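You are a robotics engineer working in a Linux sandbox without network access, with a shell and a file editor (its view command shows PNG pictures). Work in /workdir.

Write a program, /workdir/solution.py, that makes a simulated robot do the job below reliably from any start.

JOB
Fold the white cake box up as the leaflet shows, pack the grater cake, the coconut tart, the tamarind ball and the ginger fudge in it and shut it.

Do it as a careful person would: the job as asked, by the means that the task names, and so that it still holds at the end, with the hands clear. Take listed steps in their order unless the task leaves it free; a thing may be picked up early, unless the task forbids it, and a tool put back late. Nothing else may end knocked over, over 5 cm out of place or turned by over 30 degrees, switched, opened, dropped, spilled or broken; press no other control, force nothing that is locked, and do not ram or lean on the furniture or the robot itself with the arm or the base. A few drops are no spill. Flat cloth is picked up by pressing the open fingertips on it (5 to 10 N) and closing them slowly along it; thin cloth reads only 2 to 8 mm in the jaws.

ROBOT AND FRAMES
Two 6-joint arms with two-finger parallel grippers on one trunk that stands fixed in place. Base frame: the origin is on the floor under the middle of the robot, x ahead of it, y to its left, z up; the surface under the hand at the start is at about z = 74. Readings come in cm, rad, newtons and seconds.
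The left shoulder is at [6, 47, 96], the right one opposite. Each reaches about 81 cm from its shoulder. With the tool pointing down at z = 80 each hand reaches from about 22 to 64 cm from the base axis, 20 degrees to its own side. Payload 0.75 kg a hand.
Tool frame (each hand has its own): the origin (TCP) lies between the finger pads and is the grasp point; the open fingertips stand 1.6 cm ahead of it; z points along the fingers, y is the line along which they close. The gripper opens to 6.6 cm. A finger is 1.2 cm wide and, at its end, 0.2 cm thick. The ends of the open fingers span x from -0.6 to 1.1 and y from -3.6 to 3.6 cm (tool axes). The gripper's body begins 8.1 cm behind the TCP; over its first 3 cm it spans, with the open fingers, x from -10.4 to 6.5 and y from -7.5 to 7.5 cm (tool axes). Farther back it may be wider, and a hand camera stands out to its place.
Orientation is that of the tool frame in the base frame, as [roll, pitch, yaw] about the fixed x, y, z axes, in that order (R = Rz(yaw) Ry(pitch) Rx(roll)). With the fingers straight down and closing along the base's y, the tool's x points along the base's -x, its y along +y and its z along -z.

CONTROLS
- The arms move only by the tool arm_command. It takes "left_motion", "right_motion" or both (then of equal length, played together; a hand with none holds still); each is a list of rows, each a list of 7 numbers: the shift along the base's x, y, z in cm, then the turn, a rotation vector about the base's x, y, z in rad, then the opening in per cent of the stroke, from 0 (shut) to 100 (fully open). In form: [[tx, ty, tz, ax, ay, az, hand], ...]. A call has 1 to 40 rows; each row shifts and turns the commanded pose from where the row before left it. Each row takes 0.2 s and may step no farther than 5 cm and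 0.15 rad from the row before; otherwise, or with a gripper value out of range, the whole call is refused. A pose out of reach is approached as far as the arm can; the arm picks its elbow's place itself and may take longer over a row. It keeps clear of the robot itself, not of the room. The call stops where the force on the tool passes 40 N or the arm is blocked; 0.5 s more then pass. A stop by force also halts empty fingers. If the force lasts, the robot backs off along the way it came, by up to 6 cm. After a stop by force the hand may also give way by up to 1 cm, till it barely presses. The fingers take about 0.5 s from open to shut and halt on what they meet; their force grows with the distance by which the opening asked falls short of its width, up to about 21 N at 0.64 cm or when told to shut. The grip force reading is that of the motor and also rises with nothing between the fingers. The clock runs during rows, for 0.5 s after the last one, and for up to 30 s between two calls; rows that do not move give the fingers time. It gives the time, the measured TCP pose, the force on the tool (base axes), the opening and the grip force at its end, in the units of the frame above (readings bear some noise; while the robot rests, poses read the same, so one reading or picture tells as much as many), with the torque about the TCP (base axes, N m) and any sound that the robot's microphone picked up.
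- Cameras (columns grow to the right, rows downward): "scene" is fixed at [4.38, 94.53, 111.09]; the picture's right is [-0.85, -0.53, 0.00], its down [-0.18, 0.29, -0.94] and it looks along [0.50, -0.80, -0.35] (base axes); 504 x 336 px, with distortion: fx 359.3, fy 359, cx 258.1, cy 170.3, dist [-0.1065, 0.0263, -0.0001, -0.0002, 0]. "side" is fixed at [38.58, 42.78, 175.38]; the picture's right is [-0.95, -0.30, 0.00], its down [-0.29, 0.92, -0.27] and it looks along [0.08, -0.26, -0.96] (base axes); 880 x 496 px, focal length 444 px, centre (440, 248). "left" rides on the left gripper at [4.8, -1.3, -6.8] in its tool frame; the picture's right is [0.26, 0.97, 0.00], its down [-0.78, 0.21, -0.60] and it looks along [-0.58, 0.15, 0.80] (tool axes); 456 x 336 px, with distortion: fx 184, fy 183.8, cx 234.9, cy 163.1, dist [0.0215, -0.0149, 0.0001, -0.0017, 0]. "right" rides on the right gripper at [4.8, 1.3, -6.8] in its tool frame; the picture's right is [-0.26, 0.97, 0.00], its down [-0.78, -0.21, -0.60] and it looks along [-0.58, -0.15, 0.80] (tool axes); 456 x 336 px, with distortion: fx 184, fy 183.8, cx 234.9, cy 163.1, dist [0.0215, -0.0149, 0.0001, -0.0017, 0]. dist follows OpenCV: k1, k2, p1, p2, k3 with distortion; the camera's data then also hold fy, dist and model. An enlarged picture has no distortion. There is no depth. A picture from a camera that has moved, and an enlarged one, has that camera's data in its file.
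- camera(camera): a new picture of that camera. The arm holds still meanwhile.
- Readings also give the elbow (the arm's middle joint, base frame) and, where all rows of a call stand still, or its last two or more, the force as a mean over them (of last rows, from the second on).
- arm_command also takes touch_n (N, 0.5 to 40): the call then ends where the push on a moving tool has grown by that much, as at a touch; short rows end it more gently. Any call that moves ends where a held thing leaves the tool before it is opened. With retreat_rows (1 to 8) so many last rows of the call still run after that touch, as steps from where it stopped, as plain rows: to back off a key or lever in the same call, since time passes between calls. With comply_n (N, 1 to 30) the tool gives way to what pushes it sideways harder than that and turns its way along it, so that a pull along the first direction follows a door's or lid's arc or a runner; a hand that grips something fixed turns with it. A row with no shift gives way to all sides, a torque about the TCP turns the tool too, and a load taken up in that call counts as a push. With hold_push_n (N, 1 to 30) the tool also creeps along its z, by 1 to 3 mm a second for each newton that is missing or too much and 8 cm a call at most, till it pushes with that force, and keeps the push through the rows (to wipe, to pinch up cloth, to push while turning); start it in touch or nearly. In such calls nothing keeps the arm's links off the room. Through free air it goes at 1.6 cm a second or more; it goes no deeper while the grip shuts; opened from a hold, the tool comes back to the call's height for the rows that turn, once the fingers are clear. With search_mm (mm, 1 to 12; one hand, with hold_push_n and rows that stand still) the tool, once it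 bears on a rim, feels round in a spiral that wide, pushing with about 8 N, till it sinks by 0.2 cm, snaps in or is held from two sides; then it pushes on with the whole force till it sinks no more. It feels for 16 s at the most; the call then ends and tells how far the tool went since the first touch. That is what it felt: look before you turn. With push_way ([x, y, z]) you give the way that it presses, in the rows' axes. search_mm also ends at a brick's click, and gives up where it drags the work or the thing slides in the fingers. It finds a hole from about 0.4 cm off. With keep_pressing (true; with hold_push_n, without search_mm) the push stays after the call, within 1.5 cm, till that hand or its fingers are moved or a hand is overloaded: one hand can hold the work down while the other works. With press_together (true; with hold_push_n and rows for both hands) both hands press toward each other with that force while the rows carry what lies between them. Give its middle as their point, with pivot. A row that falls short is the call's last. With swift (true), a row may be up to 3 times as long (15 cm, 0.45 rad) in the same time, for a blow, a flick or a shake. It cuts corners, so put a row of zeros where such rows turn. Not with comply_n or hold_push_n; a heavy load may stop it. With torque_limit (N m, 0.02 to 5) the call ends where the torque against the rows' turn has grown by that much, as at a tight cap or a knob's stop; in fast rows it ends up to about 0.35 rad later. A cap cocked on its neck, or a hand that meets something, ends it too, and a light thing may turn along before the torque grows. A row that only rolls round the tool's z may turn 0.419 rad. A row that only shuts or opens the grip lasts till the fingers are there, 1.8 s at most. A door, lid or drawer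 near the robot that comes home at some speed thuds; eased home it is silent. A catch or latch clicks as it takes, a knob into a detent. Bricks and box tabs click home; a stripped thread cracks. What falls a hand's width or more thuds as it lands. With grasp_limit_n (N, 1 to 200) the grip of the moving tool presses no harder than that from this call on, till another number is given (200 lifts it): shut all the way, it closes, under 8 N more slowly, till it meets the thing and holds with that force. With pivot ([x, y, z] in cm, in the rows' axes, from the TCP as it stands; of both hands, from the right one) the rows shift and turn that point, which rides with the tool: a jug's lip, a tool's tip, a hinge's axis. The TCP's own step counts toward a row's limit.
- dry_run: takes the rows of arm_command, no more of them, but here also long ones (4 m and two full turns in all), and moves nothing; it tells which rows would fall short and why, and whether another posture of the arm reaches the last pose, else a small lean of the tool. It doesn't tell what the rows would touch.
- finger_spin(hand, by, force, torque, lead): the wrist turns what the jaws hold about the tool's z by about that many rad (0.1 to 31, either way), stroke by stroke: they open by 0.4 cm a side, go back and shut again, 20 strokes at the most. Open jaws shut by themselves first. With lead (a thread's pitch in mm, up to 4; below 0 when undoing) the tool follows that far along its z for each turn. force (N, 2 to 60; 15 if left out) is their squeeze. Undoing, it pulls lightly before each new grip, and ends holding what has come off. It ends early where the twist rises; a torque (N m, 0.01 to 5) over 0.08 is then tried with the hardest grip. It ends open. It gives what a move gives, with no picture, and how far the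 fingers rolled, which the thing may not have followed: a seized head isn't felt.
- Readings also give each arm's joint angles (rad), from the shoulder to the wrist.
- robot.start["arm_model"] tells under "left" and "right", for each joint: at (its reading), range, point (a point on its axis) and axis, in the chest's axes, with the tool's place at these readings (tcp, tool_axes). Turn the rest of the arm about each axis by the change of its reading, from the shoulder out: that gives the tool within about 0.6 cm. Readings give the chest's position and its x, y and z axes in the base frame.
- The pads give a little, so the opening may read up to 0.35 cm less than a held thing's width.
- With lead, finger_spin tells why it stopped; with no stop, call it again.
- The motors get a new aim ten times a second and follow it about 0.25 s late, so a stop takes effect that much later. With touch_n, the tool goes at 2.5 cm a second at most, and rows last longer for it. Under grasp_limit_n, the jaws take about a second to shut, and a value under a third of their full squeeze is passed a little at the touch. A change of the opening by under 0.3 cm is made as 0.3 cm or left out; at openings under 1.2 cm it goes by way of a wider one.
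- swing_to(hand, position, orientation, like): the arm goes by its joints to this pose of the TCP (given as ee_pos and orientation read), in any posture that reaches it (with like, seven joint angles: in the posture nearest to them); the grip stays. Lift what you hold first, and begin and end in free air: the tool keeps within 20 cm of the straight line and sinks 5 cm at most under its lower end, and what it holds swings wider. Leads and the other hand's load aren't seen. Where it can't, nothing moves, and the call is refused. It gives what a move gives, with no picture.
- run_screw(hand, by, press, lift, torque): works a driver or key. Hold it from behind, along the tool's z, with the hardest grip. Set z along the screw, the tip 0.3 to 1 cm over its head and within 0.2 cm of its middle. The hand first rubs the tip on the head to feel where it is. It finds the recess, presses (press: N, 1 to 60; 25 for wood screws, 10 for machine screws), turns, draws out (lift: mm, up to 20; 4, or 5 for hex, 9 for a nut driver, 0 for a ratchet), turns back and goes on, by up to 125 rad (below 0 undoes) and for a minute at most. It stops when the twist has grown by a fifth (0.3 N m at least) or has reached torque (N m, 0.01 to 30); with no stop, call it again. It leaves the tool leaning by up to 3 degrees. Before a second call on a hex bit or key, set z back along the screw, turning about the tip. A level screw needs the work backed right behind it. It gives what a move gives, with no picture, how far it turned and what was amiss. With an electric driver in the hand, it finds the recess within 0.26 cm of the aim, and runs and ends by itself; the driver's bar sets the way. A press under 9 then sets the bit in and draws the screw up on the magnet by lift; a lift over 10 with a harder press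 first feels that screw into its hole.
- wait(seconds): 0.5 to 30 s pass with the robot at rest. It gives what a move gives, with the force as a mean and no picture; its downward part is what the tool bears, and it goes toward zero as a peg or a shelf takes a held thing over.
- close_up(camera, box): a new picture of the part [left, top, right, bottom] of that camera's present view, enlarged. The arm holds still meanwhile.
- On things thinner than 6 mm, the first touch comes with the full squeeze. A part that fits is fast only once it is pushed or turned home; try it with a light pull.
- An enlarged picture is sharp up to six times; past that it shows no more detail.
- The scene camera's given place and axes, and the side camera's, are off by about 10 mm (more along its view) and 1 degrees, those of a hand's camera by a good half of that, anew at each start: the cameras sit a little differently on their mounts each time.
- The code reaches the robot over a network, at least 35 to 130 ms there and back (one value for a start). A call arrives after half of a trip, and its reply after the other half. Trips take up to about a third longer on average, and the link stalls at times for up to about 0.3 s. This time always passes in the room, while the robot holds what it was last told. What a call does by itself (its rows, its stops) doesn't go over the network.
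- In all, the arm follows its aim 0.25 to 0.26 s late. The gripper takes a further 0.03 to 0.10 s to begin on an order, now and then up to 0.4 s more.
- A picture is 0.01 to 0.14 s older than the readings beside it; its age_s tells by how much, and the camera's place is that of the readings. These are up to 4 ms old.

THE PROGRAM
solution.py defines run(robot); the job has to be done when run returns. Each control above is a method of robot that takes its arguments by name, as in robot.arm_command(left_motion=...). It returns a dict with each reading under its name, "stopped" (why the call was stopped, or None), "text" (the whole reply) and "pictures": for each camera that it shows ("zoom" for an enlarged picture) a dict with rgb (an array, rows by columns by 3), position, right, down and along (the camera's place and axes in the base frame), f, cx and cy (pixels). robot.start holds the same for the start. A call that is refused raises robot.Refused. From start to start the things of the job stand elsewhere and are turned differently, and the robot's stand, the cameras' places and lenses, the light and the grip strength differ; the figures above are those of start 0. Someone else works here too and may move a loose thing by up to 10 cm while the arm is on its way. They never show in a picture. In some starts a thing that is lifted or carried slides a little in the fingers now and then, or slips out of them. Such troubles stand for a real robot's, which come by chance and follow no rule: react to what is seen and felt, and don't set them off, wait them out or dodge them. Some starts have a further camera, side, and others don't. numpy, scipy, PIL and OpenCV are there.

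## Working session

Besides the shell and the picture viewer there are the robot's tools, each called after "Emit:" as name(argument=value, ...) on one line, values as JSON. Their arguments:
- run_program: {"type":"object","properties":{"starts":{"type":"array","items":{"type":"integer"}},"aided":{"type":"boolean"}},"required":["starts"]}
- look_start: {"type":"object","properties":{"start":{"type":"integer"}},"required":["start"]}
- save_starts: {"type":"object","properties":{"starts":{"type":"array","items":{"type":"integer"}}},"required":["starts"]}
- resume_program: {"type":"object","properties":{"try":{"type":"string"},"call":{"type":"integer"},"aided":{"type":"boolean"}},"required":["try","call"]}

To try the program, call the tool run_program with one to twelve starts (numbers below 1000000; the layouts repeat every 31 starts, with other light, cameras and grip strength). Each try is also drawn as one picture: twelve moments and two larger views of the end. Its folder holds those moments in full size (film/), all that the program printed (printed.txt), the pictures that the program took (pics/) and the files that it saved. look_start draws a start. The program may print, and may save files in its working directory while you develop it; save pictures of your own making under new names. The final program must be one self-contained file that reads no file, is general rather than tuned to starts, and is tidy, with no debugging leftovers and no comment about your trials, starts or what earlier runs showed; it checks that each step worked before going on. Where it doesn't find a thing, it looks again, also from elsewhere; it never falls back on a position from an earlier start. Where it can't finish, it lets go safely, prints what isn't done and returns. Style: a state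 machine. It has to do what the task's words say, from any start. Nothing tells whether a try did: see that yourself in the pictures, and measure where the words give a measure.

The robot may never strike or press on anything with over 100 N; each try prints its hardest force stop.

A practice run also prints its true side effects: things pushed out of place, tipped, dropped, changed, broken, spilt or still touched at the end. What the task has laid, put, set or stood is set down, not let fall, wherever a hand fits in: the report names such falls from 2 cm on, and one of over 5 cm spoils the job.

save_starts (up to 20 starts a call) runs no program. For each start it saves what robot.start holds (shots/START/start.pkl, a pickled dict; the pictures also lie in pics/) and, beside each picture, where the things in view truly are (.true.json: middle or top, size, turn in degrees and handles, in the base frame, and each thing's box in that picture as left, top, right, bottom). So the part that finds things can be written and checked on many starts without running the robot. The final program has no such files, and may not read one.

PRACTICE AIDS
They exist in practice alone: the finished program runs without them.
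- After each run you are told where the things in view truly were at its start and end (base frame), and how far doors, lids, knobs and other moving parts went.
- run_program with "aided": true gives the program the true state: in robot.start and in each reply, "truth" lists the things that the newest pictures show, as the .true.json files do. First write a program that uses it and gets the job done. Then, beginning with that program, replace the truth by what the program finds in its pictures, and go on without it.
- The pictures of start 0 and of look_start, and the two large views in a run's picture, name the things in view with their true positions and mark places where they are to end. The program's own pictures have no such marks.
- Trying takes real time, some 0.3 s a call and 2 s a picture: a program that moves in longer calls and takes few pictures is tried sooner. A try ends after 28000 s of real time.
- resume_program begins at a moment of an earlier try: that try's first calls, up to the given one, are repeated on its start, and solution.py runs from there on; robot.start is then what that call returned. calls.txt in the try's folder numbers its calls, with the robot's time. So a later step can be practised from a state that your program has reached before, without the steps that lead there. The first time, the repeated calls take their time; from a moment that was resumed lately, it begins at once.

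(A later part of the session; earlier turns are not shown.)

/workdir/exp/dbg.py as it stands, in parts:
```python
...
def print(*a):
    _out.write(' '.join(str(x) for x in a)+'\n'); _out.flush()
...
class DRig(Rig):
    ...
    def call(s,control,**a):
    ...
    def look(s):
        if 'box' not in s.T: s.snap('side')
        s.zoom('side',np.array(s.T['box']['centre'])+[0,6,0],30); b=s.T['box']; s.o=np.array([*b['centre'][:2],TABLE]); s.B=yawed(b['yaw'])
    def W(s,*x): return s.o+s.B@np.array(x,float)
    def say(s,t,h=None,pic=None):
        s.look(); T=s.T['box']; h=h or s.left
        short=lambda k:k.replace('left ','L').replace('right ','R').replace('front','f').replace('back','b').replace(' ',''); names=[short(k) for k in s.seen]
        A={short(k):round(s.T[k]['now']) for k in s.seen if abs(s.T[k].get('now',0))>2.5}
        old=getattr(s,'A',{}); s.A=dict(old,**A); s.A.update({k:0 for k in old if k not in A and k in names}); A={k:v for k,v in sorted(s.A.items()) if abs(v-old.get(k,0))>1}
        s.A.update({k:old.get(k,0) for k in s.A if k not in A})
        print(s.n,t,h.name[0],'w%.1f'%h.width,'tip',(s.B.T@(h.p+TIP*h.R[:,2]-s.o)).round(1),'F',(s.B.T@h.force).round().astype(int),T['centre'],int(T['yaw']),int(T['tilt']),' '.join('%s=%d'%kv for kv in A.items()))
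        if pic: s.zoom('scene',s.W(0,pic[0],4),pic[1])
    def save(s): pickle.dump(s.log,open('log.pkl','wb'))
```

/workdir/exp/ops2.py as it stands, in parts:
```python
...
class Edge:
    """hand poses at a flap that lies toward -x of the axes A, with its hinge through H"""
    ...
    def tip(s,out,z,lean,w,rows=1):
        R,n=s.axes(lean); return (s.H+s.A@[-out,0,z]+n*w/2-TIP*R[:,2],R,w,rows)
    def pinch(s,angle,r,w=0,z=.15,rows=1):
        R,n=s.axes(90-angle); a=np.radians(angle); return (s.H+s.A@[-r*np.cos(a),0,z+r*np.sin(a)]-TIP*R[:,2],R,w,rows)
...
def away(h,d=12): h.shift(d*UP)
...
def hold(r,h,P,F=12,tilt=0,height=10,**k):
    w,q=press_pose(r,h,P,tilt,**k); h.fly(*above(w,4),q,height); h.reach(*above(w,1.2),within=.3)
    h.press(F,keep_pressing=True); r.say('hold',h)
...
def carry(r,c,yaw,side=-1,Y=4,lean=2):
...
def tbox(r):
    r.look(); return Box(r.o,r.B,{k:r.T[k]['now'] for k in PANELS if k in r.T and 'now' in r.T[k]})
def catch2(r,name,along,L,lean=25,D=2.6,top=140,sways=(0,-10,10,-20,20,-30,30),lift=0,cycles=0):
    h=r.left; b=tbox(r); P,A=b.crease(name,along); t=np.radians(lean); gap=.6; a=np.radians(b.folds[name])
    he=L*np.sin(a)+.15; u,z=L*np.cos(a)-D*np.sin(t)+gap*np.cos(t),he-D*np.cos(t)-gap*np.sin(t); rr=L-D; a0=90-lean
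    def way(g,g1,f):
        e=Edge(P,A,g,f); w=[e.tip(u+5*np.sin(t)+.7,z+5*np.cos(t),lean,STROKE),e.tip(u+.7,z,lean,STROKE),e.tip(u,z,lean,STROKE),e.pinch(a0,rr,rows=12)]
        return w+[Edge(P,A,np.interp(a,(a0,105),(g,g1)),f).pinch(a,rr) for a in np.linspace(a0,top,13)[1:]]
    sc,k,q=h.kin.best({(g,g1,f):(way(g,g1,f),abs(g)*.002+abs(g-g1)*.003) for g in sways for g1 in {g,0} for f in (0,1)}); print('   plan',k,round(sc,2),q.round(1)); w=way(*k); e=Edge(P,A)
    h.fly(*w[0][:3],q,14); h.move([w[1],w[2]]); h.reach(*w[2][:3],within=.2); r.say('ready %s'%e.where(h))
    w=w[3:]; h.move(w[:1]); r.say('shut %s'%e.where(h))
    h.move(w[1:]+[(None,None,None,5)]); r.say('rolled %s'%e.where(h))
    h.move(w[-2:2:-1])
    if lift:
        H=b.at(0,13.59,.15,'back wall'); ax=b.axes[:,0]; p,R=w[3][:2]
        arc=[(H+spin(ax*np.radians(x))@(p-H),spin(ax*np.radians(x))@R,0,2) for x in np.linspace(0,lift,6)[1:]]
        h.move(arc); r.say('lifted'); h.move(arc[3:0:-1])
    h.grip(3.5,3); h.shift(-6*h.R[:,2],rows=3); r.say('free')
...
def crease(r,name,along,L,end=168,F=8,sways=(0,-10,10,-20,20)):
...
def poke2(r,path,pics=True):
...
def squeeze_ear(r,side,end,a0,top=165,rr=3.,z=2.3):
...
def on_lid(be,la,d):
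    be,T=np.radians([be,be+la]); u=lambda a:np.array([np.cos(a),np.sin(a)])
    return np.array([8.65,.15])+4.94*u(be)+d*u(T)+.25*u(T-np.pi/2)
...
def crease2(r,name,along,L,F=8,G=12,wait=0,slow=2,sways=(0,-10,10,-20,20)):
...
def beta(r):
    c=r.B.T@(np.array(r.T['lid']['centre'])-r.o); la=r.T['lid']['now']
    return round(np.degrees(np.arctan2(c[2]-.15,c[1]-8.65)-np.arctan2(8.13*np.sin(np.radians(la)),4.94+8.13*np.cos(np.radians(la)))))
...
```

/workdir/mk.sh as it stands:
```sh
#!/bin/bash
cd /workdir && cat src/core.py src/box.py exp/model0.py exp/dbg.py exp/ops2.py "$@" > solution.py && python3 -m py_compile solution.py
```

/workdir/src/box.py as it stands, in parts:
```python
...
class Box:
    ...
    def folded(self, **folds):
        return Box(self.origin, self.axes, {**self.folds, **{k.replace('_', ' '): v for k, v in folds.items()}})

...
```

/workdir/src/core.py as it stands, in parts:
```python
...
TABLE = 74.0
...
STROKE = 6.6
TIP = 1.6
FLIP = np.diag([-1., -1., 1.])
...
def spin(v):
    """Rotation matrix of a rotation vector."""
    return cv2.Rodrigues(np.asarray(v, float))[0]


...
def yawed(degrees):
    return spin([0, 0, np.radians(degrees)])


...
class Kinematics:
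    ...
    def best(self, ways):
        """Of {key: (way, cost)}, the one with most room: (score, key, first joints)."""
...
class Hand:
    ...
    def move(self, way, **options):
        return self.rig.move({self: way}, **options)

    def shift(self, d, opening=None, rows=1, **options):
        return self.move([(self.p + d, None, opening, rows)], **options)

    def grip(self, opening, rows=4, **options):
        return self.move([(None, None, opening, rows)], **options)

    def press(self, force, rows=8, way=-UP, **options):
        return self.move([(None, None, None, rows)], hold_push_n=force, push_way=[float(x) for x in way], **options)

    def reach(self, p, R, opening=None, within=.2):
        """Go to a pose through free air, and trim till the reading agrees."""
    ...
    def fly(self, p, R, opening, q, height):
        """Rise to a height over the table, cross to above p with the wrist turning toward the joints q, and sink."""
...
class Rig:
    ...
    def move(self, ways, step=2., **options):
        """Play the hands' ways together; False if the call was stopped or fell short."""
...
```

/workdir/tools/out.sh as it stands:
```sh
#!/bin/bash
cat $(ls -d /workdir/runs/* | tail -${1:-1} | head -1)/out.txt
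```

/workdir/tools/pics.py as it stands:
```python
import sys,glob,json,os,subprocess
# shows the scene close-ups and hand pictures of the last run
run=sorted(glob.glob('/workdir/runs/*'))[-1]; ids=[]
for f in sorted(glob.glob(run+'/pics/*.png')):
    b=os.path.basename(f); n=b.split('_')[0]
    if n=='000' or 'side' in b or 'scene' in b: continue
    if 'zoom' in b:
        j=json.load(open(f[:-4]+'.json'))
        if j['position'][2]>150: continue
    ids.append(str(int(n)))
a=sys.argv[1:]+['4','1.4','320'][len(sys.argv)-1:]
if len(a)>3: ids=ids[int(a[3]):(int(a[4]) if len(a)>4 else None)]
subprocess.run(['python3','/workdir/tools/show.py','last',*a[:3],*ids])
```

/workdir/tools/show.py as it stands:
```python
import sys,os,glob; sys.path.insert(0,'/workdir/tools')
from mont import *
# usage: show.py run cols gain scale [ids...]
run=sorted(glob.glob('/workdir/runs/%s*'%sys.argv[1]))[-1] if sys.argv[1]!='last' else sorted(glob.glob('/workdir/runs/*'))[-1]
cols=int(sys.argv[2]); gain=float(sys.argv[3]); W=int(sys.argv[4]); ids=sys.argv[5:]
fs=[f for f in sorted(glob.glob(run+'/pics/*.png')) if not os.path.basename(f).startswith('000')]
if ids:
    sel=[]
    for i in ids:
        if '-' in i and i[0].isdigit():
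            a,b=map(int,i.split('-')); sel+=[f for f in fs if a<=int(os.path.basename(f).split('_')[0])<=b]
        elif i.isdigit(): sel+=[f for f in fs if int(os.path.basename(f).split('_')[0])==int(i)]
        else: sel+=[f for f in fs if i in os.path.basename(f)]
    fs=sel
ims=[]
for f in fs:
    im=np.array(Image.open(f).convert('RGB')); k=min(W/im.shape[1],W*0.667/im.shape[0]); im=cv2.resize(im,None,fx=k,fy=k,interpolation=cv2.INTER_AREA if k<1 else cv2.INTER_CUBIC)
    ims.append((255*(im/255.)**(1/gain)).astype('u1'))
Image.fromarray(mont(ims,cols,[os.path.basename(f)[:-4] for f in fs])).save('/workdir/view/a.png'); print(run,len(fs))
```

View /workdir/view/a.png

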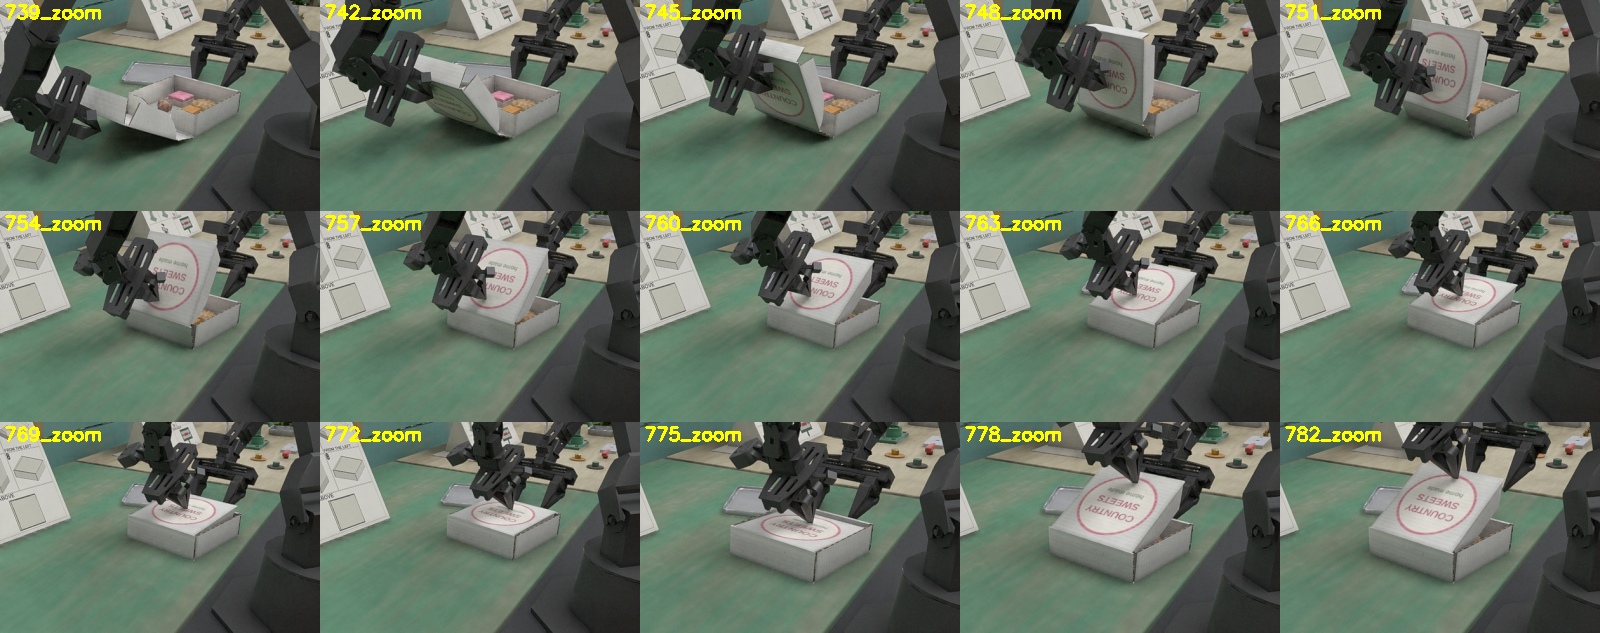

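```bash
cd /workdir && cat >> exp/ops2.py <<'EOF'
def pull_back(r,top=85,s=1.3,la=8,end=25):
    h=r.left; b=tbox(r); a=b.folds['lid flap']; l0=b.folds['lid']; a0=max(a,55)
    def way(f):
        E=lambda be,l:Edge(*b.folded(lid=l,back_wall=be).crease('lid flap'),0,f)
        return [E(0,l0).pinch(a,s+6,4.5),E(0,l0).pinch(a,s,4.5),E(0,l0).pinch(a0,s,0,rows=8)]+[E(be,la).pinch(np.interp(be,(0,30,top),(a0,a0-10,end)),s,rows=2) for be in np.linspace(0,top,9)[1:]]
    sc,k,q=h.kin.best({f:(way(f),0) for f in (0,1)}); print('   plan',k,round(sc,2),q.round(1)); w=way(k)
    h.fly(*w[0][:3],q,14); h.reach(*w[1][:3],within=.3); h.move(w[2:7]); r.say('half',pic=(10,20)); print(beta(r)); h.move(w[7:]); r.say('lifted',pic=(10,20)); print(beta(r)); h.move(w[-2:6:-1]); h.grip(4,3); h.shift(-6*h.R[:,2],rows=3); r.say('free',pic=(10,20)); print(beta(r))
EOF
cat > exp/e74.py <<'EOF'
def run(robot):
    r=DRig(robot); r.look(); h=r.left; h.opening=4; h.shift(-8*h.R[:,2])
    carry(r,(37,11),-16,Y=0); away(h,8); h.move([(r.W(0,26,18),None,None)],step=4)
    hold(r,r.right,r.W(0,0,.3),F=12,tilt=20,height=14)
    squeeze_ear(r,1,1,77,top=168); squeeze_ear(r,-1,1,77,top=168); away(h,6)
    catch2(r,'lid flap',0,3.97,top=105); away(h,5); r.say('')
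    catch2(r,'right lid wing',23,4.1,top=115,sways=(0,-10,10,-20,20)); away(h,5); r.say('')
    catch2(r,'left lid wing',23,4.1,top=115,sways=(0,-10,10,-20,20)); away(h,5); r.say('',pic=(15,20)); print('MARK',r.n)
    crease2(r,'left lid wing',22,4.1); crease2(r,'right lid wing',22,4.1); away(h,6); r.say('',pic=(15,20)); print('MARK',r.n)
    pull_back(r); print('MARK',r.n)
    r.save()
EOF
./mk.sh exp/e74.py
```

```text
(no output)
```

Emit:
resume_program(try="082_start0", call=298, aided=true)

```text
start 0: the program crashed; ended at 642 s after 69 calls; force stops 2, the hardest at 54 N; side effects: none; picture: runs/102_start0/film.png
truly, at the start (base frame, cm): white cake box middle [41.0, 19.8, 74.1], turned 17.0 degrees; grater cake middle [45.0, -8.2, 75.5], turned -69.0 degrees; white cake box inside top [41.0, 19.9, 74.3], turned 17.0 degrees; coconut tart middle [47.3, -15.9, 75.4], turned -73.0 degrees; tamarind ball middle [53.0, -5.7, 75.7], turned -73.0 degrees; ginger fudge middle [55.4, -13.4, 75.4], turned 7.0 degrees; white cake box left side middle [30.9, 16.7, 74.1], turned to 0.0 degrees (shut 90.0, open 0.0); white cake box left front ear middle [34.1, 5.9, 74.1], turned to -0.0 degrees (shut 90.0, open 0.0); white cake box front wall middle [44.2, 9.1, 74.1], turned to -0.0 degrees (shut 90.0, open 0.0); white cake box wall top middle [45.0, 6.4, 74.1], turned to -0.0 degrees (shut 90.0, open 0.0); white cake box left back ear middle [27.7, 27.3, 74.1], turned to 0.0 degrees (shut 90.0, open 0.0); cooling tray middle [50.2, -10.8, 74.6], turned -73.0 degrees; white cake box inner wall middle [45.8, 3.8, 74.1], turned to 0.0 degrees (shut 90.0, open 0.0); white cake box back wall middle [37.9, 30.4, 74.1], turned to -0.0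 degrees (shut 90.0, open 0.0); white cake box right side middle [51.2, 22.8, 74.1], turned to 0.0 degrees (shut 90.0, open 0.0); white cake box right front ear middle [54.4, 12.0, 74.1], turned to -0.0 degrees (shut 90.0, open 0.0)
truly, at the end (base frame, cm): white cake box middle [39.8, 12.0, 74.2], turned -11.0 degrees; grater cake middle [45.0, -9.0, 75.5], turned -70.0 degrees; white cake box inside top [39.8, 12.2, 74.3], turned -11.0 degrees; coconut tart middle [47.3, -15.9, 75.4], turned -73.0 degrees; tamarind ball middle [53.0, -5.7, 75.7], turned -73.0 degrees; ginger fudge middle [55.4, -13.4, 75.4], turned 7.0 degrees; white cake box left lid wing middle [34.5, 35.3, 76.0], turned to 0.1 degrees (shut 90.0, open 0.0); white cake box inner wall middle [38.3, 4.2, 76.7], turned to 98.3 degrees (shut 90.0, open 0.0); white cake box front wall middle [38.1, 3.5, 76.6], turned to 89.5 degrees (shut 90.0, open 0.0); white cake box left side middle [31.8, 13.6, 76.6], turned to 91.2 degrees (shut 90.0, open 0.0); white cake box wall top middle [38.2, 3.8, 79.1], turned to 80.8 degrees (shut 90.0, open 0.0); white cake box left front ear middle [33.1, 4.8, 76.5], turned to 89.6 degrees (shut 90.0, open 0.0); white cake box right front ear middle [43.3, 2.8, 76.6], turned to 89.6 degrees (shut 90.0, open 0.0); white cake box right side middle [47.8, 10.5, 76.6], turned to 90.0 degrees (shut 90.0, open 0.0); white cake box lid middle [43.9, 33.2, 75.9], turned to 12.5 degrees (shut 90.0, open 0.0); white cake box left back ear middle [36.2, 21.8, 76.5], turned to 77.1 degrees (shut 90.0, open 0.0)
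truly, parts that move: white cake box left side turns from 90 (shut) to 0 (open) degrees: 0 at the start, 0 to 147.9 on the way, 91.2 at the end; white cake box left front ear turns from 90 (shut) to 0 (open) degrees: -0 at the start, -27.4 to 140.2 on the way, 89.6 at the end; white cake box front wall turns from 90 (shut) to 0 (open) degrees: -0 at the start, -3.3 to 94.9 on the way, 89.5 at the end; white cake box wall top turns from 90 (shut) to 0 (open) degrees: -0 at the start, -0.2 to 96.8 on the way, 80.8 at the end; white cake box left back ear turns from 90 (shut) to 0 (open) degrees: 0 at the start, -27.8 to 140.8 on the way, 77.1 at the end; white cake box inner wall turns from 90 (shut) to 0 (open) degrees: 0 at the start, 0 to 104.8 on the way, 98.3 at the end; white cake box back wall turns from 90 (shut) to 0 (open) degrees: -0 at the start, -2.8 to 3.1 on the way, -0 at the end; white cake box right side turns from 90 (shut) to 0 (open) degrees: 0 at the start, 0 to 145.7 on the way, 90 at the end
Traceback (most recent call last):
  File "solution.py", line 708, in run
    catch2(r,'left lid wing',23,4.1,top=115,sways=(0,-10,10,-20,20)); away(h,5); r.say('',pic=(15,20)); print('MARK',r.n)
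    ~~~~~~^^^^^^^^^^^^^^^^^^^^^^^^^^^^^^^^^^^^^^^^^^^^^^^^^^^^^^^^^^
  File "solution.py", line 524, in catch2
    h.fly(*w[0][:3],q,14); h.move([w[1],w[2]]); h.reach(*w[2][:3],within=.2); r.say('ready %s'%e.where(h))
                                                ~~~~~~~^^^^^^^^^^^^^^^^^^^^^
  File "solution.py", line 190, in reach
    if not self.move([(p, R, opening, 2)]):
           ~~~~~~~~~^^^^^^^^^^^^^^^^^^^^^^
  File "solution.py", line 174, in move
    return self.rig.move({self: way}, **options)
           ~~~~~~~~~~~~~^^^^^^^^^^^^^^^^^^^^^^^^
  File "solution.py", line 224, in move
    reply = self.call('arm_command', **{h.name + '_motion': r[k:k + 40] for h, r in rows.items()}, **options)
  File "solution.py", line 325, in call
    if s.hits>1: s.say('abort',pic=(5,20)); raise RuntimeError('force stops')
                                            ^^^^^^^^^^^^^^^^^^^^^^^^^^^^^^^^^
RuntimeError: force stops
```

```bash
cd /workdir && tools/out.sh | grep -v "^[a-z]* [a-z]* {"; python3 tools/pics.py 5 1.4 320
```

```text
   carry 0 0.25
10 carried l w3.0 tip [-8.3 -0.1  8.8] F [-1  2 -7] [37.1, 11.6, 74.1] -12 0 Lbear=77 Lfear=90 Lside=90 Rbear=78 Rfear=90 Rside=90 fwall=90 innerwall=99 walltop=80
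   press (35, 270) 0.15
16 hold r w0.0 tip [0.2 0.3 1.1] F [ -5 -14  16] [37.3, 12.0, 74.1] -12 0 
   plan ear (0, 0) 0.25 [ 0.6  0.6  1.4 -0.   1.1 -2.1]
21 squeezed to 1.1 l w1.1 tip [8.1 5.1 2.3] F [-13   7   2] [37.3, 12.2, 74.1] -11 0 Rbear=170
23 free l w6.0 tip [7.6 6.9 8.3] F [-3  0 -6] [37.3, 12.2, 74.1] -11 0 Rbear=92
   plan ear (0, 1) 0.25 [ 0.8  0.3  2.   0.   0.8 -0.1]
  ! 27 stopped in row 12 (left hand): the arm was blocked (hand on the other arm); the commanded pose is now the meas
28 squeezed to 1.1 l w3.1 tip [-7.9  6.9  2.2] F [-1  0  1] [38.2, 12.3, 74.1] -16 0 Lbear=107 Lside=92
  ! 29 left  n: row 3 (row 3: the arm would meet the other arm; short by 0.4 cm and 0.07 rad)
30 free l w2.9 tip [-7.8  6.7  2.3] F [-4 18  3] [38.4, 12.2, 74.1] -15 0 Lbear=125
   plan (0, 0, 1) 0.25 [-0.   0.4  1.8  0.3  1.  -0.4]
35 ready [ 3.6 -0.1 -2.4] l w6.6 tip [-0.1 30.3  2.5] F [4 1 2] [38.4, 12.2, 74.1] -15 0 lid=12
37 shut [0.7 0.1 1.1] l w0.4 tip [-0.5 29.8  4.6] F [-3  0 -6] [39.0, 12.1, 74.2] -15 0 lid=14 lidflap=54
39 rolled [0.  0.2 1.8] l w0.4 tip [ 0.2 28.9  5.1] F [-8  3  3] [39.4, 12.0, 74.2] -13 0 lidflap=95
43 free l w3.5 tip [ 0.1 29.9 10.5] F [-2 -1 -7] [39.4, 12.0, 74.1] -13 0 Lbear=77 lidflap=50
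45  l w3.5 tip [ 0.1 29.9 15.5] F [-2  0 -6] [39.4, 12.0, 74.1] -13 0 
   plan (20, 20, 0) -0.02 [0.3 1.2 0.4 0.2 1.9 1.7]
  ! 47 left  n: row 16 (row 16: joint 2, 5 at its end (1 is at the shoulder); short by 0.7 cm and 0.087 rad)
52 ready [ 3.5  0.3 -2.3] l w6.5 tip [ 8.2 22.8  1.2] F [-18  -4  11] [39.4, 12.0, 74.2] -13 0 
54 shut [ 0.5 -0.6  0.4] l w0.3 tip [ 8.7 23.1  2.9] F [12  0 -5] [39.2, 12.1, 74.2] -12 0 Rlidwing=56 lid=8
56 rolled [-0.7  0.1  1.6] l w0.2 tip [ 6.8 22.1  3.7] F [ 9 -2 -3] [39.8, 12.0, 74.2] -12 0 Rlidwing=111 lid=11
60 free l w3.5 tip [10.  22.7  9.5] F [-3  0 -5] [39.8, 12.0, 74.2] -11 0 Rlidwing=58
62  l w3.5 tip [10.2 22.7 14.5] F [-3  0 -7] [39.8, 12.0, 74.2] -11 0 
   plan (0, 0, 0) 0.23 [ 0.7  0.1  2.6 -1.2  0.4 -0. ]
  ! 65 stopped in row 5 (left hand): the force on the tool passed its limit at 49 N (the readings are from after the 
  ! 66 stopped in row 2 (left hand): the force on the tool passed its limit at 54 N (the readings are from after the 
67 abort l w6.6 tip [-8.9 22.7  1.6] F [-2 -1  6] [39.8, 12.0, 74.2] -11 0 
/workdir/runs/102_start0 2
```

View /workdir/view/a.png

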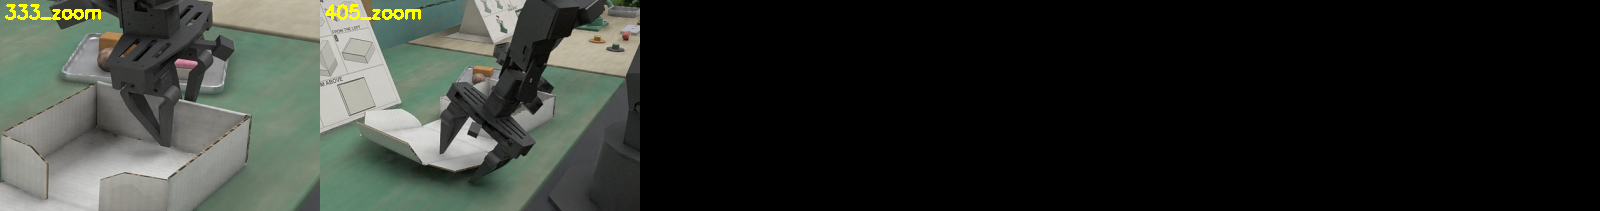

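```bash
cd /workdir && python3 - <<'EOF'
s=open('exp/ops2.py').read()
s=s.replace("""he-D*np.cos(t)-gap*np.sin(t); rr=L-D; a0=90-lean
    def way(g,g1,f):
        e=Edge(P,A,g,f); w=[e.tip(u+5*np.sin(t)+.7,z+5*np.cos(t),lean,STROKE),e.tip(u+.7,z,lean,STROKE),e.tip(u,z,lean,STROKE),e.pinch(a0,rr,rows=12)]""","""he-D*np.cos(t)-gap*np.sin(t); rr=L-D; a0=90-lean
    dz=max(0,TABLE+.7-(P+A@[-u,0,z])[2]); z+=dz; u+=dz*np.tan(t)
    def way(g,g1,f):
        e=Edge(P,A,g,f); w=[e.tip(u+5*np.sin(t)+.7,z+5*np.cos(t),lean,STROKE),e.tip(u+.7,z,lean,STROKE),e.tip(u,z,lean,STROKE),e.pinch(a0,rr,rows=12)]""")
open('exp/ops2.py','w').write(s)
EOF
cat > exp/e74.py <<'EOF'
def run(robot):
    r=DRig(robot); r.look(); h=r.left; h.opening=4; h.shift(-8*h.R[:,2])
    squeeze_ear(r,1,1,77,top=168); squeeze_ear(r,-1,1,77,top=168); away(h,6)
    carry(r,(36,10.5),-14,Y=0); away(h,8); h.move([(r.W(0,26,18),None,None)],step=4)
    hold(r,r.right,r.W(0,0,.3),F=12,tilt=20,height=14)
    catch2(r,'lid flap',0,3.97,top=110); away(h,5); r.say('')
    catch2(r,'right lid wing',24,4.1,top=115,sways=(0,-10,10,-20,20)); away(h,5); r.say('')
    catch2(r,'left lid wing',24,4.1,top=115,sways=(0,-10,10,-20,20)); away(h,5); r.say('',pic=(15,20)); print('MARK',r.n)
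    crease2(r,'left lid wing',22,4.1); crease2(r,'right lid wing',22,4.1); away(h,6); r.say('',pic=(15,20)); print('MARK',r.n)
    pull_back(r); print('MARK',r.n)
    r.save()
EOF
./mk.sh exp/e74.py
```

```text
(no output)
```

Emit:
resume_program(try="082_start0", call=298, aided=true)

```text
start 0: the program ran to its end; ended at 713 s after 112 calls; force stops 0; side effects: sweet box front is still touched; sweet box roll is still touched; sweet box inner is still touched; picture: runs/103_start0/film.png
truly, at the start (base frame, cm): white cake box middle [41.0, 19.8, 74.1], turned 17.0 degrees; grater cake middle [45.0, -8.2, 75.5], turned -69.0 degrees; white cake box inside top [41.0, 19.9, 74.3], turned 17.0 degrees; coconut tart middle [47.3, -15.9, 75.4], turned -73.0 degrees; tamarind ball middle [53.0, -5.7, 75.7], turned -73.0 degrees; ginger fudge middle [55.4, -13.4, 75.4], turned 7.0 degrees; white cake box left side middle [30.9, 16.7, 74.1], turned to 0.0 degrees (shut 90.0, open 0.0); white cake box left front ear middle [34.1, 5.9, 74.1], turned to -0.0 degrees (shut 90.0, open 0.0); white cake box front wall middle [44.2, 9.1, 74.1], turned to -0.0 degrees (shut 90.0, open 0.0); white cake box wall top middle [45.0, 6.4, 74.1], turned to -0.0 degrees (shut 90.0, open 0.0); white cake box left back ear middle [27.7, 27.3, 74.1], turned to 0.0 degrees (shut 90.0, open 0.0); cooling tray middle [50.2, -10.8, 74.6], turned -73.0 degrees; white cake box inner wall middle [45.8, 3.8, 74.1], turned to 0.0 degrees (shut 90.0, open 0.0); white cake box back wall middle [37.9, 30.4, 74.1], turned to -0.0 degrees (shut 90.0, open 0.0); white cake box right side middle [51.2, 22.8, 74.1], turned to 0.0 degrees (shut 90.0, open 0.0); white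 cake box right front ear middle [54.4, 12.0, 74.1], turned to -0.0 degrees (shut 90.0, open 0.0)
truly, at the end (base frame, cm): white cake box middle [35.9, 13.0, 74.3], turned -5.0 degrees; grater cake middle [45.0, -9.0, 75.5], turned -70.0 degrees; white cake box inside top [35.9, 13.2, 74.5], turned -5.0 degrees; coconut tart middle [47.3, -15.9, 75.4], turned -73.0 degrees; tamarind ball middle [53.0, -5.7, 75.7], turned -73.0 degrees; ginger fudge middle [55.4, -13.4, 75.4], turned 7.0 degrees; white cake box inner wall middle [35.2, 5.0, 76.7], turned to 97.7 degrees (shut 90.0, open 0.0); white cake box front wall middle [35.1, 4.3, 76.6], turned to 89.5 degrees (shut 90.0, open 0.0); white cake box right side middle [44.0, 12.3, 76.8], turned to 88.7 degrees (shut 90.0, open 0.0); white cake box wall top middle [35.2, 4.6, 79.1], turned to 81.4 degrees (shut 90.0, open 0.0); white cake box right front ear middle [40.4, 4.3, 76.7], turned to 89.8 degrees (shut 90.0, open 0.0); white cake box left side middle [27.7, 13.7, 76.8], turned to 88.7 degrees (shut 90.0, open 0.0); white cake box right back ear middle [42.0, 21.3, 77.0], turned to 81.1 degrees (shut 90.0, open 0.0); white cake box left back ear middle [31.1, 22.3, 77.0], turned to 77.3 degrees (shut 90.0, open 0.0); white cake box back wall middle [36.8, 24.0, 75.1], turned to 14.0 degrees (shut 90.0, open 0.0); white cake box lid flap middle [38.0, 39.0, 88.4], turned to 38.4 degrees (shut 90.0, open 0.0)
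truly, parts that move: white cake box left side turns from 90 (shut) to 0 (open) degrees: 0 at the start, 0 to 89.6 on the way, 88.7 at the end; white cake box left front ear turns from 90 (shut) to 0 (open) degrees: -0 at the start, -0 to 89.9 on the way, 89.9 at the end; white cake box front wall turns from 90 (shut) to 0 (open) degrees: -0 at the start, -0 to 90.5 on the way, 89.5 at the end; white cake box wall top turns from 90 (shut) to 0 (open) degrees: -0 at the start, -0 to 81.6 on the way, 81.4 at the end; white cake box left back ear turns from 90 (shut) to 0 (open) degrees: 0 at the start, 0 to 89.6 on the way, 77.3 at the end; white cake box inner wall turns from 90 (shut) to 0 (open) degrees: 0 at the start, 0 to 99 on the way, 97.7 at the end; white cake box back wall turns from 90 (shut) to 0 (open) degrees: -0 at the start, -0.7 to 33.9 on the way, 14 at the end; white cake box right side turns from 90 (shut) to 0 (open) degrees: 0 at the start, 0 to 89.7 on the way, 88.7 at the end
```

```bash
cd /workdir && tools/out.sh | grep -v "^[a-z]* [a-z]* {"; python3 tools/pics.py 5 1.4 320
```

```text
   plan ear (0, 0) 0.25 [ 0.4  0.5  1.7 -0.   1.  -2.1]
8 squeezed to 1.1 l w1.1 tip [7.9 7.8 2.4] F [-10   6   2] [38.1, 17.9, 74.2] -3 0 Lbear=77 Lside=90 Rbear=141 Rside=90 fwall=90 innerwall=99 lid=12 walltop=80
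10 free l w6.0 tip [ 6.8 10.6  8.2] F [-2  0 -6] [38.2, 17.3, 74.2] -5 0 Rbear=81
   plan ear (0, 1) 0.25 [ 0.7  0.2  2.2  0.   0.8 -0.1]
15 squeezed to 1.1 l w1.1 tip [-7.9  9.3  2. ] F [ 7 -6 -5] [38.9, 14.2, 74.2] 1 0 Lbear=90
17 free l w6.0 tip [-6.9 11.4  8.4] F [-2  1 -6] [39.0, 14.1, 74.2] 1 0 Lbear=77
   carry 0 0.18
25 carried l w3.0 tip [-8.3 -0.1  9. ] F [-1  2 -7] [36.2, 11.2, 74.2] -10 0 
   press (35, 270) 0.16
31 hold r w0.0 tip [0.2 0.5 1.2] F [ -4 -10  16] [36.3, 11.5, 74.1] -10 0 
   plan (0, 0, 1) 0.25 [-0.   0.3  2.   0.3  0.9 -0.4]
35 ready [ 3.5 -0.  -2.4] l w6.6 tip [-0.1 30.1  2.5] F [4 2 4] [36.4, 11.6, 74.1] -10 0 
37 shut [0.7 0.1 1.1] l w0.4 tip [-0.1 29.4  4.7] F [-1 -1 -6] [36.5, 11.8, 74.1] -10 0 Lfear=90 lid=16 lidflap=52
39 rolled [0.3 0.2 1.7] l w0.4 tip [ 0.7 28.9  5. ] F [-8  6  4] [36.4, 11.9, 74.1] -9 0 lidflap=99
43 free l w3.5 tip [ 0.4 28.9 10.5] F [-2 -1 -7] [36.4, 11.9, 74.1] -9 0 lid=14 lidflap=52
45  l w3.5 tip [ 0.5 28.9 15.5] F [ 0  0 -6] [36.4, 11.9, 74.1] -9 0 
   plan (0, 0, 0) 0.24 [ 0.4  1.   0.9 -0.1  1.8  1.8]
49 ready [ 3.8 -0.  -1.7] l w6.6 tip [ 8.5 23.7  2.2] F [18 -4 -5] [36.4, 12.0, 74.1] -9 0 
51 shut [ 0.7 -0.3  1.1] l w0.7 tip [ 9.7 22.9  3.8] F [ 8  0 -6] [36.0, 12.3, 74.2] -6 0 Rlidwing=43
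53 rolled [-0.2  0.5  2.1] l w0.8 tip [ 8.1 21.9  4.3] F [ 9 -6 -4] [36.3, 12.5, 74.2] -7 0 Rlidwing=93 lid=10
57 free l w3.5 tip [10.1 21.2  9.7] F [-3  1 -7] [36.4, 12.6, 74.1] -8 0 Rlidwing=48 lid=12
59  l w3.5 tip [10.3 21.2 14.7] F [-3  1 -6] [36.4, 12.6, 74.1] -8 0 
   plan (-10, -10, 0) -0.07 [ 0.6 -0.1  2.8 -1.1  0.2 -0.2]
65 ready [ 4.   0.  -1.6] l w6.6 tip [-8.7 23.8  2. ] F [ 8 -3 -4] [36.4, 12.7, 74.1] -8 0 
67 shut [0.3 0.  1.5] l w0.3 tip [-9.  23.1  3.8] F [2 5 0] [36.8, 12.6, 74.1] -10 0 Llidwing=61 lid=9
69 rolled [-0.7  0.7  1.4] l w0.3 tip [-6.9 24.1  3.7] F [-5 10  5] [36.5, 12.7, 74.1] -8 0 Llidwing=112
73 free l w3.5 tip [-9.4 22.7  9.5] F [-1  1 -8] [36.5, 12.6, 74.1] -7 0 Llidwing=59
75  l w3.5 tip [-9.3 22.6 14.5] F [ 0  0 -7] [36.5, 12.7, 74.1] -7 0 
MARK 77
84 flat [-2.8 -0.3  0. ] l w2.9 tip [-6.3 21.1  0.1] F [-3 -5 19] [37.2, 12.6, 74.1] -13 0 Llidwing=87 lid=0
86 free l w4.0 tip [-9.9 21.4  7.1] F [-2  1 -7] [37.3, 12.6, 74.1] -13 0 Llidwing=58 lid=5
     left lid wing 58.2
  ! 91 left  n: row 7 (row 7: the arm can't take that pose from this posture; short by 0.2 cm and 0.035 rad)
93 flat [-1.9 -0.7  0.2] l w2.9 tip [ 6.6 22.3  0.2] F [ 1  4 16] [36.6, 12.8, 74.1] -9 0 Rlidwing=82 lid=0
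95 free l w3.9 tip [ 8.8 20.5  5.9] F [-2  0 -6] [36.1, 12.9, 74.2] -6 0 Rlidwing=51 lid=8 walltop=82
     right lid wing 51.2
97  l w3.9 tip [ 9.  20.5 12. ] F [-2  0 -6] [36.1, 12.9, 74.2] -6 0 
MARK 98
   plan 1 0.25 [-0.3  0.3  2.   0.6  1.1 -0.7]
103 half l w0.2 tip [ 0.4 22.7 16.8] F [  1  -1 -10] [36.0, 12.9, 74.2] -6 1 bwall=17 innerwall=97 lid=38 lidflap=33
18
106 lifted l w0.2 tip [ 0.5  7.8 22.1] F [-9 14 -9] [36.0, 13.2, 75.1] -5 6 Lbear=81 Lside=88 Rfear=90 lid=70 lidflap=14
36
111 free l w4.0 tip [ 0.3 18.1 26.2] F [ 0  0 -7] [35.9, 13.0, 74.3] -5 1 Lbear=77 bwall=14
16
MARK 112
/workdir/runs/103_start0 6
```

View /workdir/view/a.png

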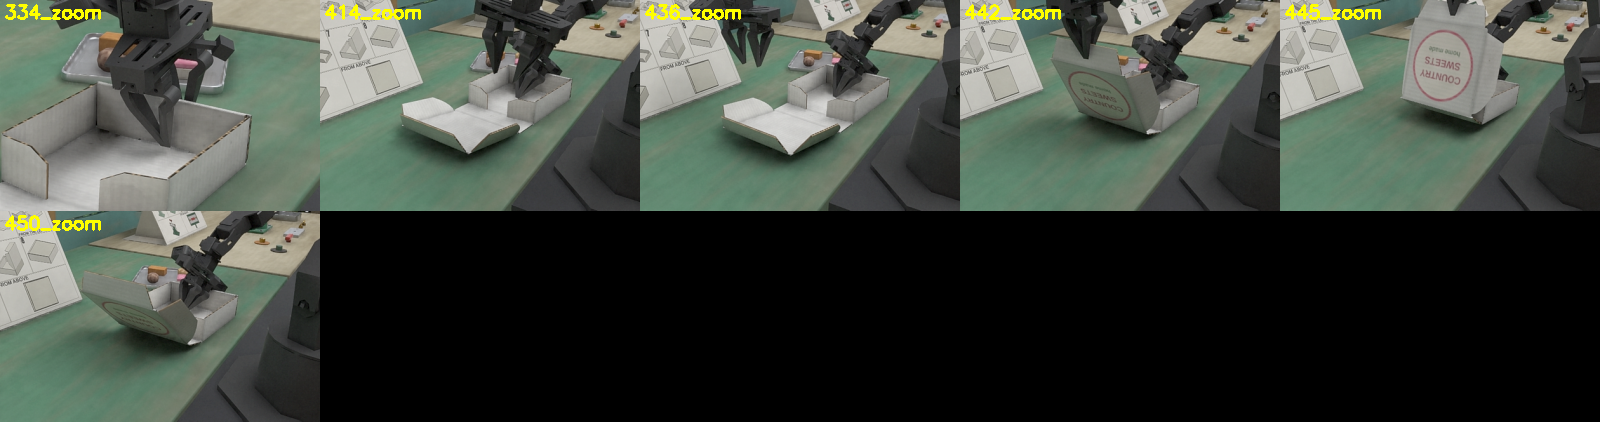

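```bash
cd /workdir && cat >> exp/ops2.py <<'EOF'
def stop_pose(r,y,z,lean,f=0,w=STROKE,rows=1,X=0):
    R=r.B@yawed(90)@spin([0,-np.radians(lean),0])@np.diag([-1.,1,-1]); R=R@FLIP if f else R
    return (r.W(X,y,z)-TIP*R[:,2],R,w,rows)
EOF
cat > exp/e75.py <<'EOF'
def run(robot):
    r=DRig(robot); r.look(); h=r.left; g=r.right; h.opening=3; g.opening=6.6
    b=tbox(r).folded(lid=12,back_wall=11); e=Edge(*b.crease('lid flap'))
    def way(f):
        e=Edge(*b.crease('lid flap'),0,f); e2=Edge(*b.folded(lid=25,back_wall=20).crease('lid flap'),0,f)
        return [e.pinch(96,8,4.5),e.pinch(96,1.5,4.5),e.pinch(96,1.5,0,rows=8)]+[e.pinch(a,1.5,rows=2) for a in (80,60,40,20,0)]+[e.pinch(a,1.5,rows=2) for a in (20,40)]
    sc,k,q=h.kin.best({f:(way(f),0) for f in (0,1)}); print('   plan',k,round(sc,2),q.round(1)); w=way(k)
    h.fly(*w[0][:3],q,16); h.reach(*w[1][:3],within=.3); h.move(w[2:8]); r.say('unfolded'); h.move(w[8:]); h.grip(4,3); h.shift(-6*h.R[:,2],rows=3); r.say('free',pic=(10,20))
    g.move([stop_pose(r,-10.5,4.5,48,rows=4),stop_pose(r,-8.7,3.8,48,rows=4)])
    poke2(r,[(40,14,55,1),(38,3,55,1),(25,3,55,5),(21.7,9,55,6),(16.4,9.3,55,4),(12.5,8.5,55,4),(10.3,7.4,55,4),(6.5,7.3,45,8),(4,7.5,40,4)],pics=False)
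    r.say('',pic=(0,17)); print('MARK',r.n)
    r.save()
EOF
./mk.sh exp/e75.py
```

```text
(no output)
```

Emit:
resume_program(try="100_start0", call=658, aided=true)

```text
start 0: the program ran to its end; ended at 1059 s after 34 calls; force stops 0; side effects: sweet box front is still touched; sweet box lid is still touched; picture: runs/104_start0/film.png
truly, at the start (base frame, cm): white cake box middle [41.0, 19.8, 74.1], turned 17.0 degrees; grater cake middle [45.0, -8.2, 75.5], turned -69.0 degrees; white cake box inside top [41.0, 19.9, 74.3], turned 17.0 degrees; coconut tart middle [47.3, -15.9, 75.4], turned -73.0 degrees; tamarind ball middle [53.0, -5.7, 75.7], turned -73.0 degrees; ginger fudge middle [55.4, -13.4, 75.4], turned 7.0 degrees; white cake box left side middle [30.9, 16.7, 74.1], turned to 0.0 degrees (shut 90.0, open 0.0); white cake box left front ear middle [34.1, 5.9, 74.1], turned to -0.0 degrees (shut 90.0, open 0.0); white cake box front wall middle [44.2, 9.1, 74.1], turned to -0.0 degrees (shut 90.0, open 0.0); white cake box wall top middle [45.0, 6.4, 74.1], turned to -0.0 degrees (shut 90.0, open 0.0); white cake box left back ear middle [27.7, 27.3, 74.1], turned to 0.0 degrees (shut 90.0, open 0.0); cooling tray middle [50.2, -10.8, 74.6], turned -73.0 degrees; white cake box inner wall middle [45.8, 3.8, 74.1], turned to 0.0 degrees (shut 90.0, open 0.0); white cake box back wall middle [37.9, 30.4, 74.1], turned to -0.0 degrees (shut 90.0, open 0.0); white cake box right side middle [51.2, 22.8, 74.1], turned to 0.0 degrees (shut 90.0, open 0.0); white cake box right front ear middle [54.4, 12.0, 74.1], turned to -0.0 degrees (shut 90.0, open 0.0)
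truly, at the end (base frame, cm): white cake box middle [37.8, 11.1, 74.1], turned -8.0 degrees; grater cake middle [40.4, 6.4, 75.4], turned -100.0 degrees; white cake box inside top [37.8, 11.3, 74.3], turned -8.0 degrees; coconut tart middle [34.6, 7.3, 75.3], turned -67.0 degrees; tamarind ball middle [41.4, 12.3, 75.6], turned -65.0 degrees; ginger fudge middle [35.5, 13.1, 75.3], turned 83.0 degrees; white cake box wall top middle [36.7, 2.8, 79.1], turned to 84.3 degrees (shut 90.0, open 0.0); white cake box front wall middle [36.7, 2.5, 76.6], turned to 89.5 degrees (shut 90.0, open 0.0); white cake box inner wall middle [36.7, 3.2, 76.7], turned to 94.8 degrees (shut 90.0, open 0.0); white cake box lid middle [38.0, 12.7, 83.3], turned to 58.0 degrees (shut 90.0, open 0.0); white cake box back wall middle [39.0, 19.7, 76.6], turned to 90.6 degrees (shut 90.0, open 0.0); white cake box right lid wing middle [45.2, 10.5, 81.9], turned to 97.7 degrees (shut 90.0, open 0.0); white cake box right back ear middle [44.3, 18.6, 76.6], turned to 90.7 degrees (shut 90.0, open 0.0); white cake box lid flap middle [36.8, 3.9, 87.3], turned to 38.1 degrees (shut 90.0, open 0.0); white cake box left back ear middle [33.5, 19.9, 76.6], turned to 93.3 degrees (shut 90.0, open 0.0); white cake box left lid wing middle [30.5, 12.5, 81.9], turned to 97.7 degrees (shut 90.0, open 0.0)
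truly, parts that move: white cake box left side turns from 90 (shut) to 0 (open) degrees: 0 at the start, 0 to 89 on the way, 88.9 at the end; white cake box left front ear turns from 90 (shut) to 0 (open) degrees: -0 at the start, -0 to 89.6 on the way, 89.6 at the end; white cake box front wall turns from 90 (shut) to 0 (open) degrees: -0 at the start, -0 to 89.5 on the way, 89.5 at the end; white cake box wall top turns from 90 (shut) to 0 (open) degrees: -0 at the start, -0 to 84.3 on the way, 84.3 at the end; white cake box left back ear turns from 90 (shut) to 0 (open) degrees: 0 at the start, 0 to 93.4 on the way, 93.3 at the end; white cake box inner wall turns from 90 (shut) to 0 (open) degrees: 0 at the start, 0 to 94.8 on the way, 94.8 at the end; white cake box back wall turns from 90 (shut) to 0 (open) degrees: -0 at the start, -0 to 90.6 on the way, 90.6 at the end; white cake box right side turns from 90 (shut) to 0 (open) degrees: 0 at the start, 0 to 90 on the way, 90 at the end
```

```bash
cd /workdir && tools/out.sh | grep -v "^[a-z]* [a-z]* {"; python3 tools/pics.py 5 1.4 320
```

```text
   plan 1 0.25 [ 0.6  0.3  1.8 -0.5  1.3  0.6]
7 unfolded l w0.2 tip [-1.3 29.1  7.9] F [-9 -5  2] [37.9, 10.6, 74.2] -10 0 Lfear=90 Llidwing=98 Lside=89 Rlidwing=98 Rside=90 fwall=89 innerwall=95 lid=12 lidflap=-4 walltop=84
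11 free l w4.0 tip [-0.4 31.5 14. ] F [-2  0 -7] [37.7, 10.5, 74.1] -9 0 lidflap=36
   plan (0, 0) 0.25 [-0.5  0.6  1.7  0.7  1.6  2.3]
20 poke (25, 3, 55, 5) l w0.0 tip [-0.2 25.   3. ] F [ 9  4 -7] [37.9, 11.1, 74.1] -8 0 
      beta 13
22 poke (21.7, 9, 55, 6) l w0.0 tip [ 0.1 21.5  9. ] F [ 9  2 -6] [37.9, 11.1, 74.1] -8 0 lid=20
      beta 25
24 poke (16.4, 9.3, 55, 4) l w0.0 tip [-0.1 16.3  9.2] F [10  2 -6] [37.9, 11.1, 74.1] -8 0 bwall=33 lid=29 lidflap=38
      beta 33
26 poke (12.5, 8.5, 55, 4) l w0.0 tip [-0.1 12.3  8.7] F [-5  3  4] [37.9, 11.1, 74.1] -8 0 Lbear=93 Rbear=87 bwall=48 lid=36
      beta 48
28 poke (10.3, 7.4, 55, 4) l w0.0 tip [ 0.1 10.2  7.4] F [-7  4  5] [37.9, 11.1, 74.1] -8 0 bwall=61 lid=38
      beta 61
30 poke (6.5, 7.3, 45, 8) l w0.0 tip [-0.   6.5  7. ] F [-1  4 -5] [37.9, 11.1, 74.1] -8 0 Rbear=90 bwall=90 lid=40
      beta 90
32 poke (4, 7.5, 40, 4) l w0.0 tip [0.1 3.8 7.5] F [-1  3 -4] [37.8, 11.1, 74.1] -8 0 lid=58
      beta 91
33  l w0.0 tip [0.1 3.8 7.5] F [-1  3 -4] [37.8, 11.1, 74.1] -8 0 
MARK 34
/workdir/runs/104_start0 2
```

View /workdir/view/a.png

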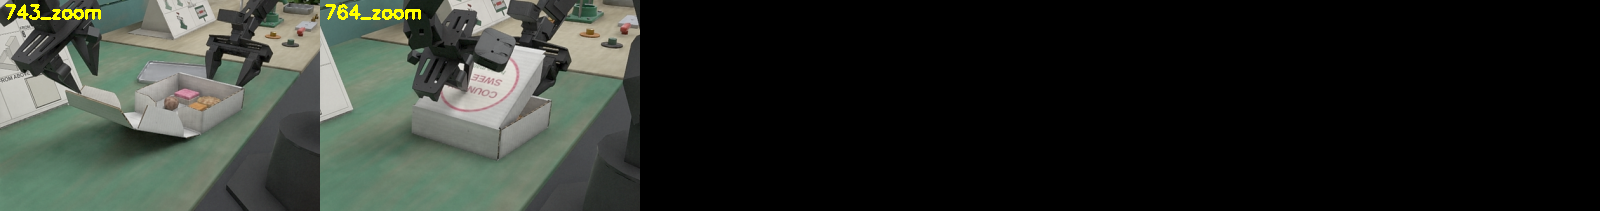

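```bash
cd /workdir && cat > exp/e76.py <<'EOF'
def run(robot):
    r=DRig(robot); r.look(); h=r.left; g=r.right; h.opening=0; g.opening=6.6
    e=Edge(r.o,r.B@yawed(270)); L=lambda la,d,lean,rows=5:e.tip(*(on_lid(90,la,d)-[0,.55]),lean,0,rows)
    G=lambda y,z,rows=4:stop_pose(r,y+.9,z+.3,48,w=3,rows=rows)
    g.move([G(-14,4.5),G(-14,11.5)]); r.say('back',g,pic=(-4,14))
    h.move([L(62,7,38),L(69,9,35)]); r.say('lowered',pic=(-4,14))
    for p in ((-11,11),(-9.3,9.8),(-8.1,8.9),(-7,8.4)): g.move([G(*p)]); r.say('tuck %s'%(p,),g,pic=(-4,14))
    r.move({h:[L(83,9.5,30,8)],g:[G(-7.3,6.1,8)]}); r.say('in',g,pic=(-4,14))
    g.move([G(-12,8)]); r.say('out',g,pic=(-4,14))
    h.move([L(88,12,25)]); h.press(5,8); r.say('pressed',pic=(0,14)); print('MARK',r.n); away(h,14); r.say('off',pic=(0,14)); r.right.shift(r.B@[0,-4,6]); r.call('wait',seconds=30); r.say('end',pic=(0,14))
    r.save()
EOF
./mk.sh exp/e76.py
```

```text
(no output)
```

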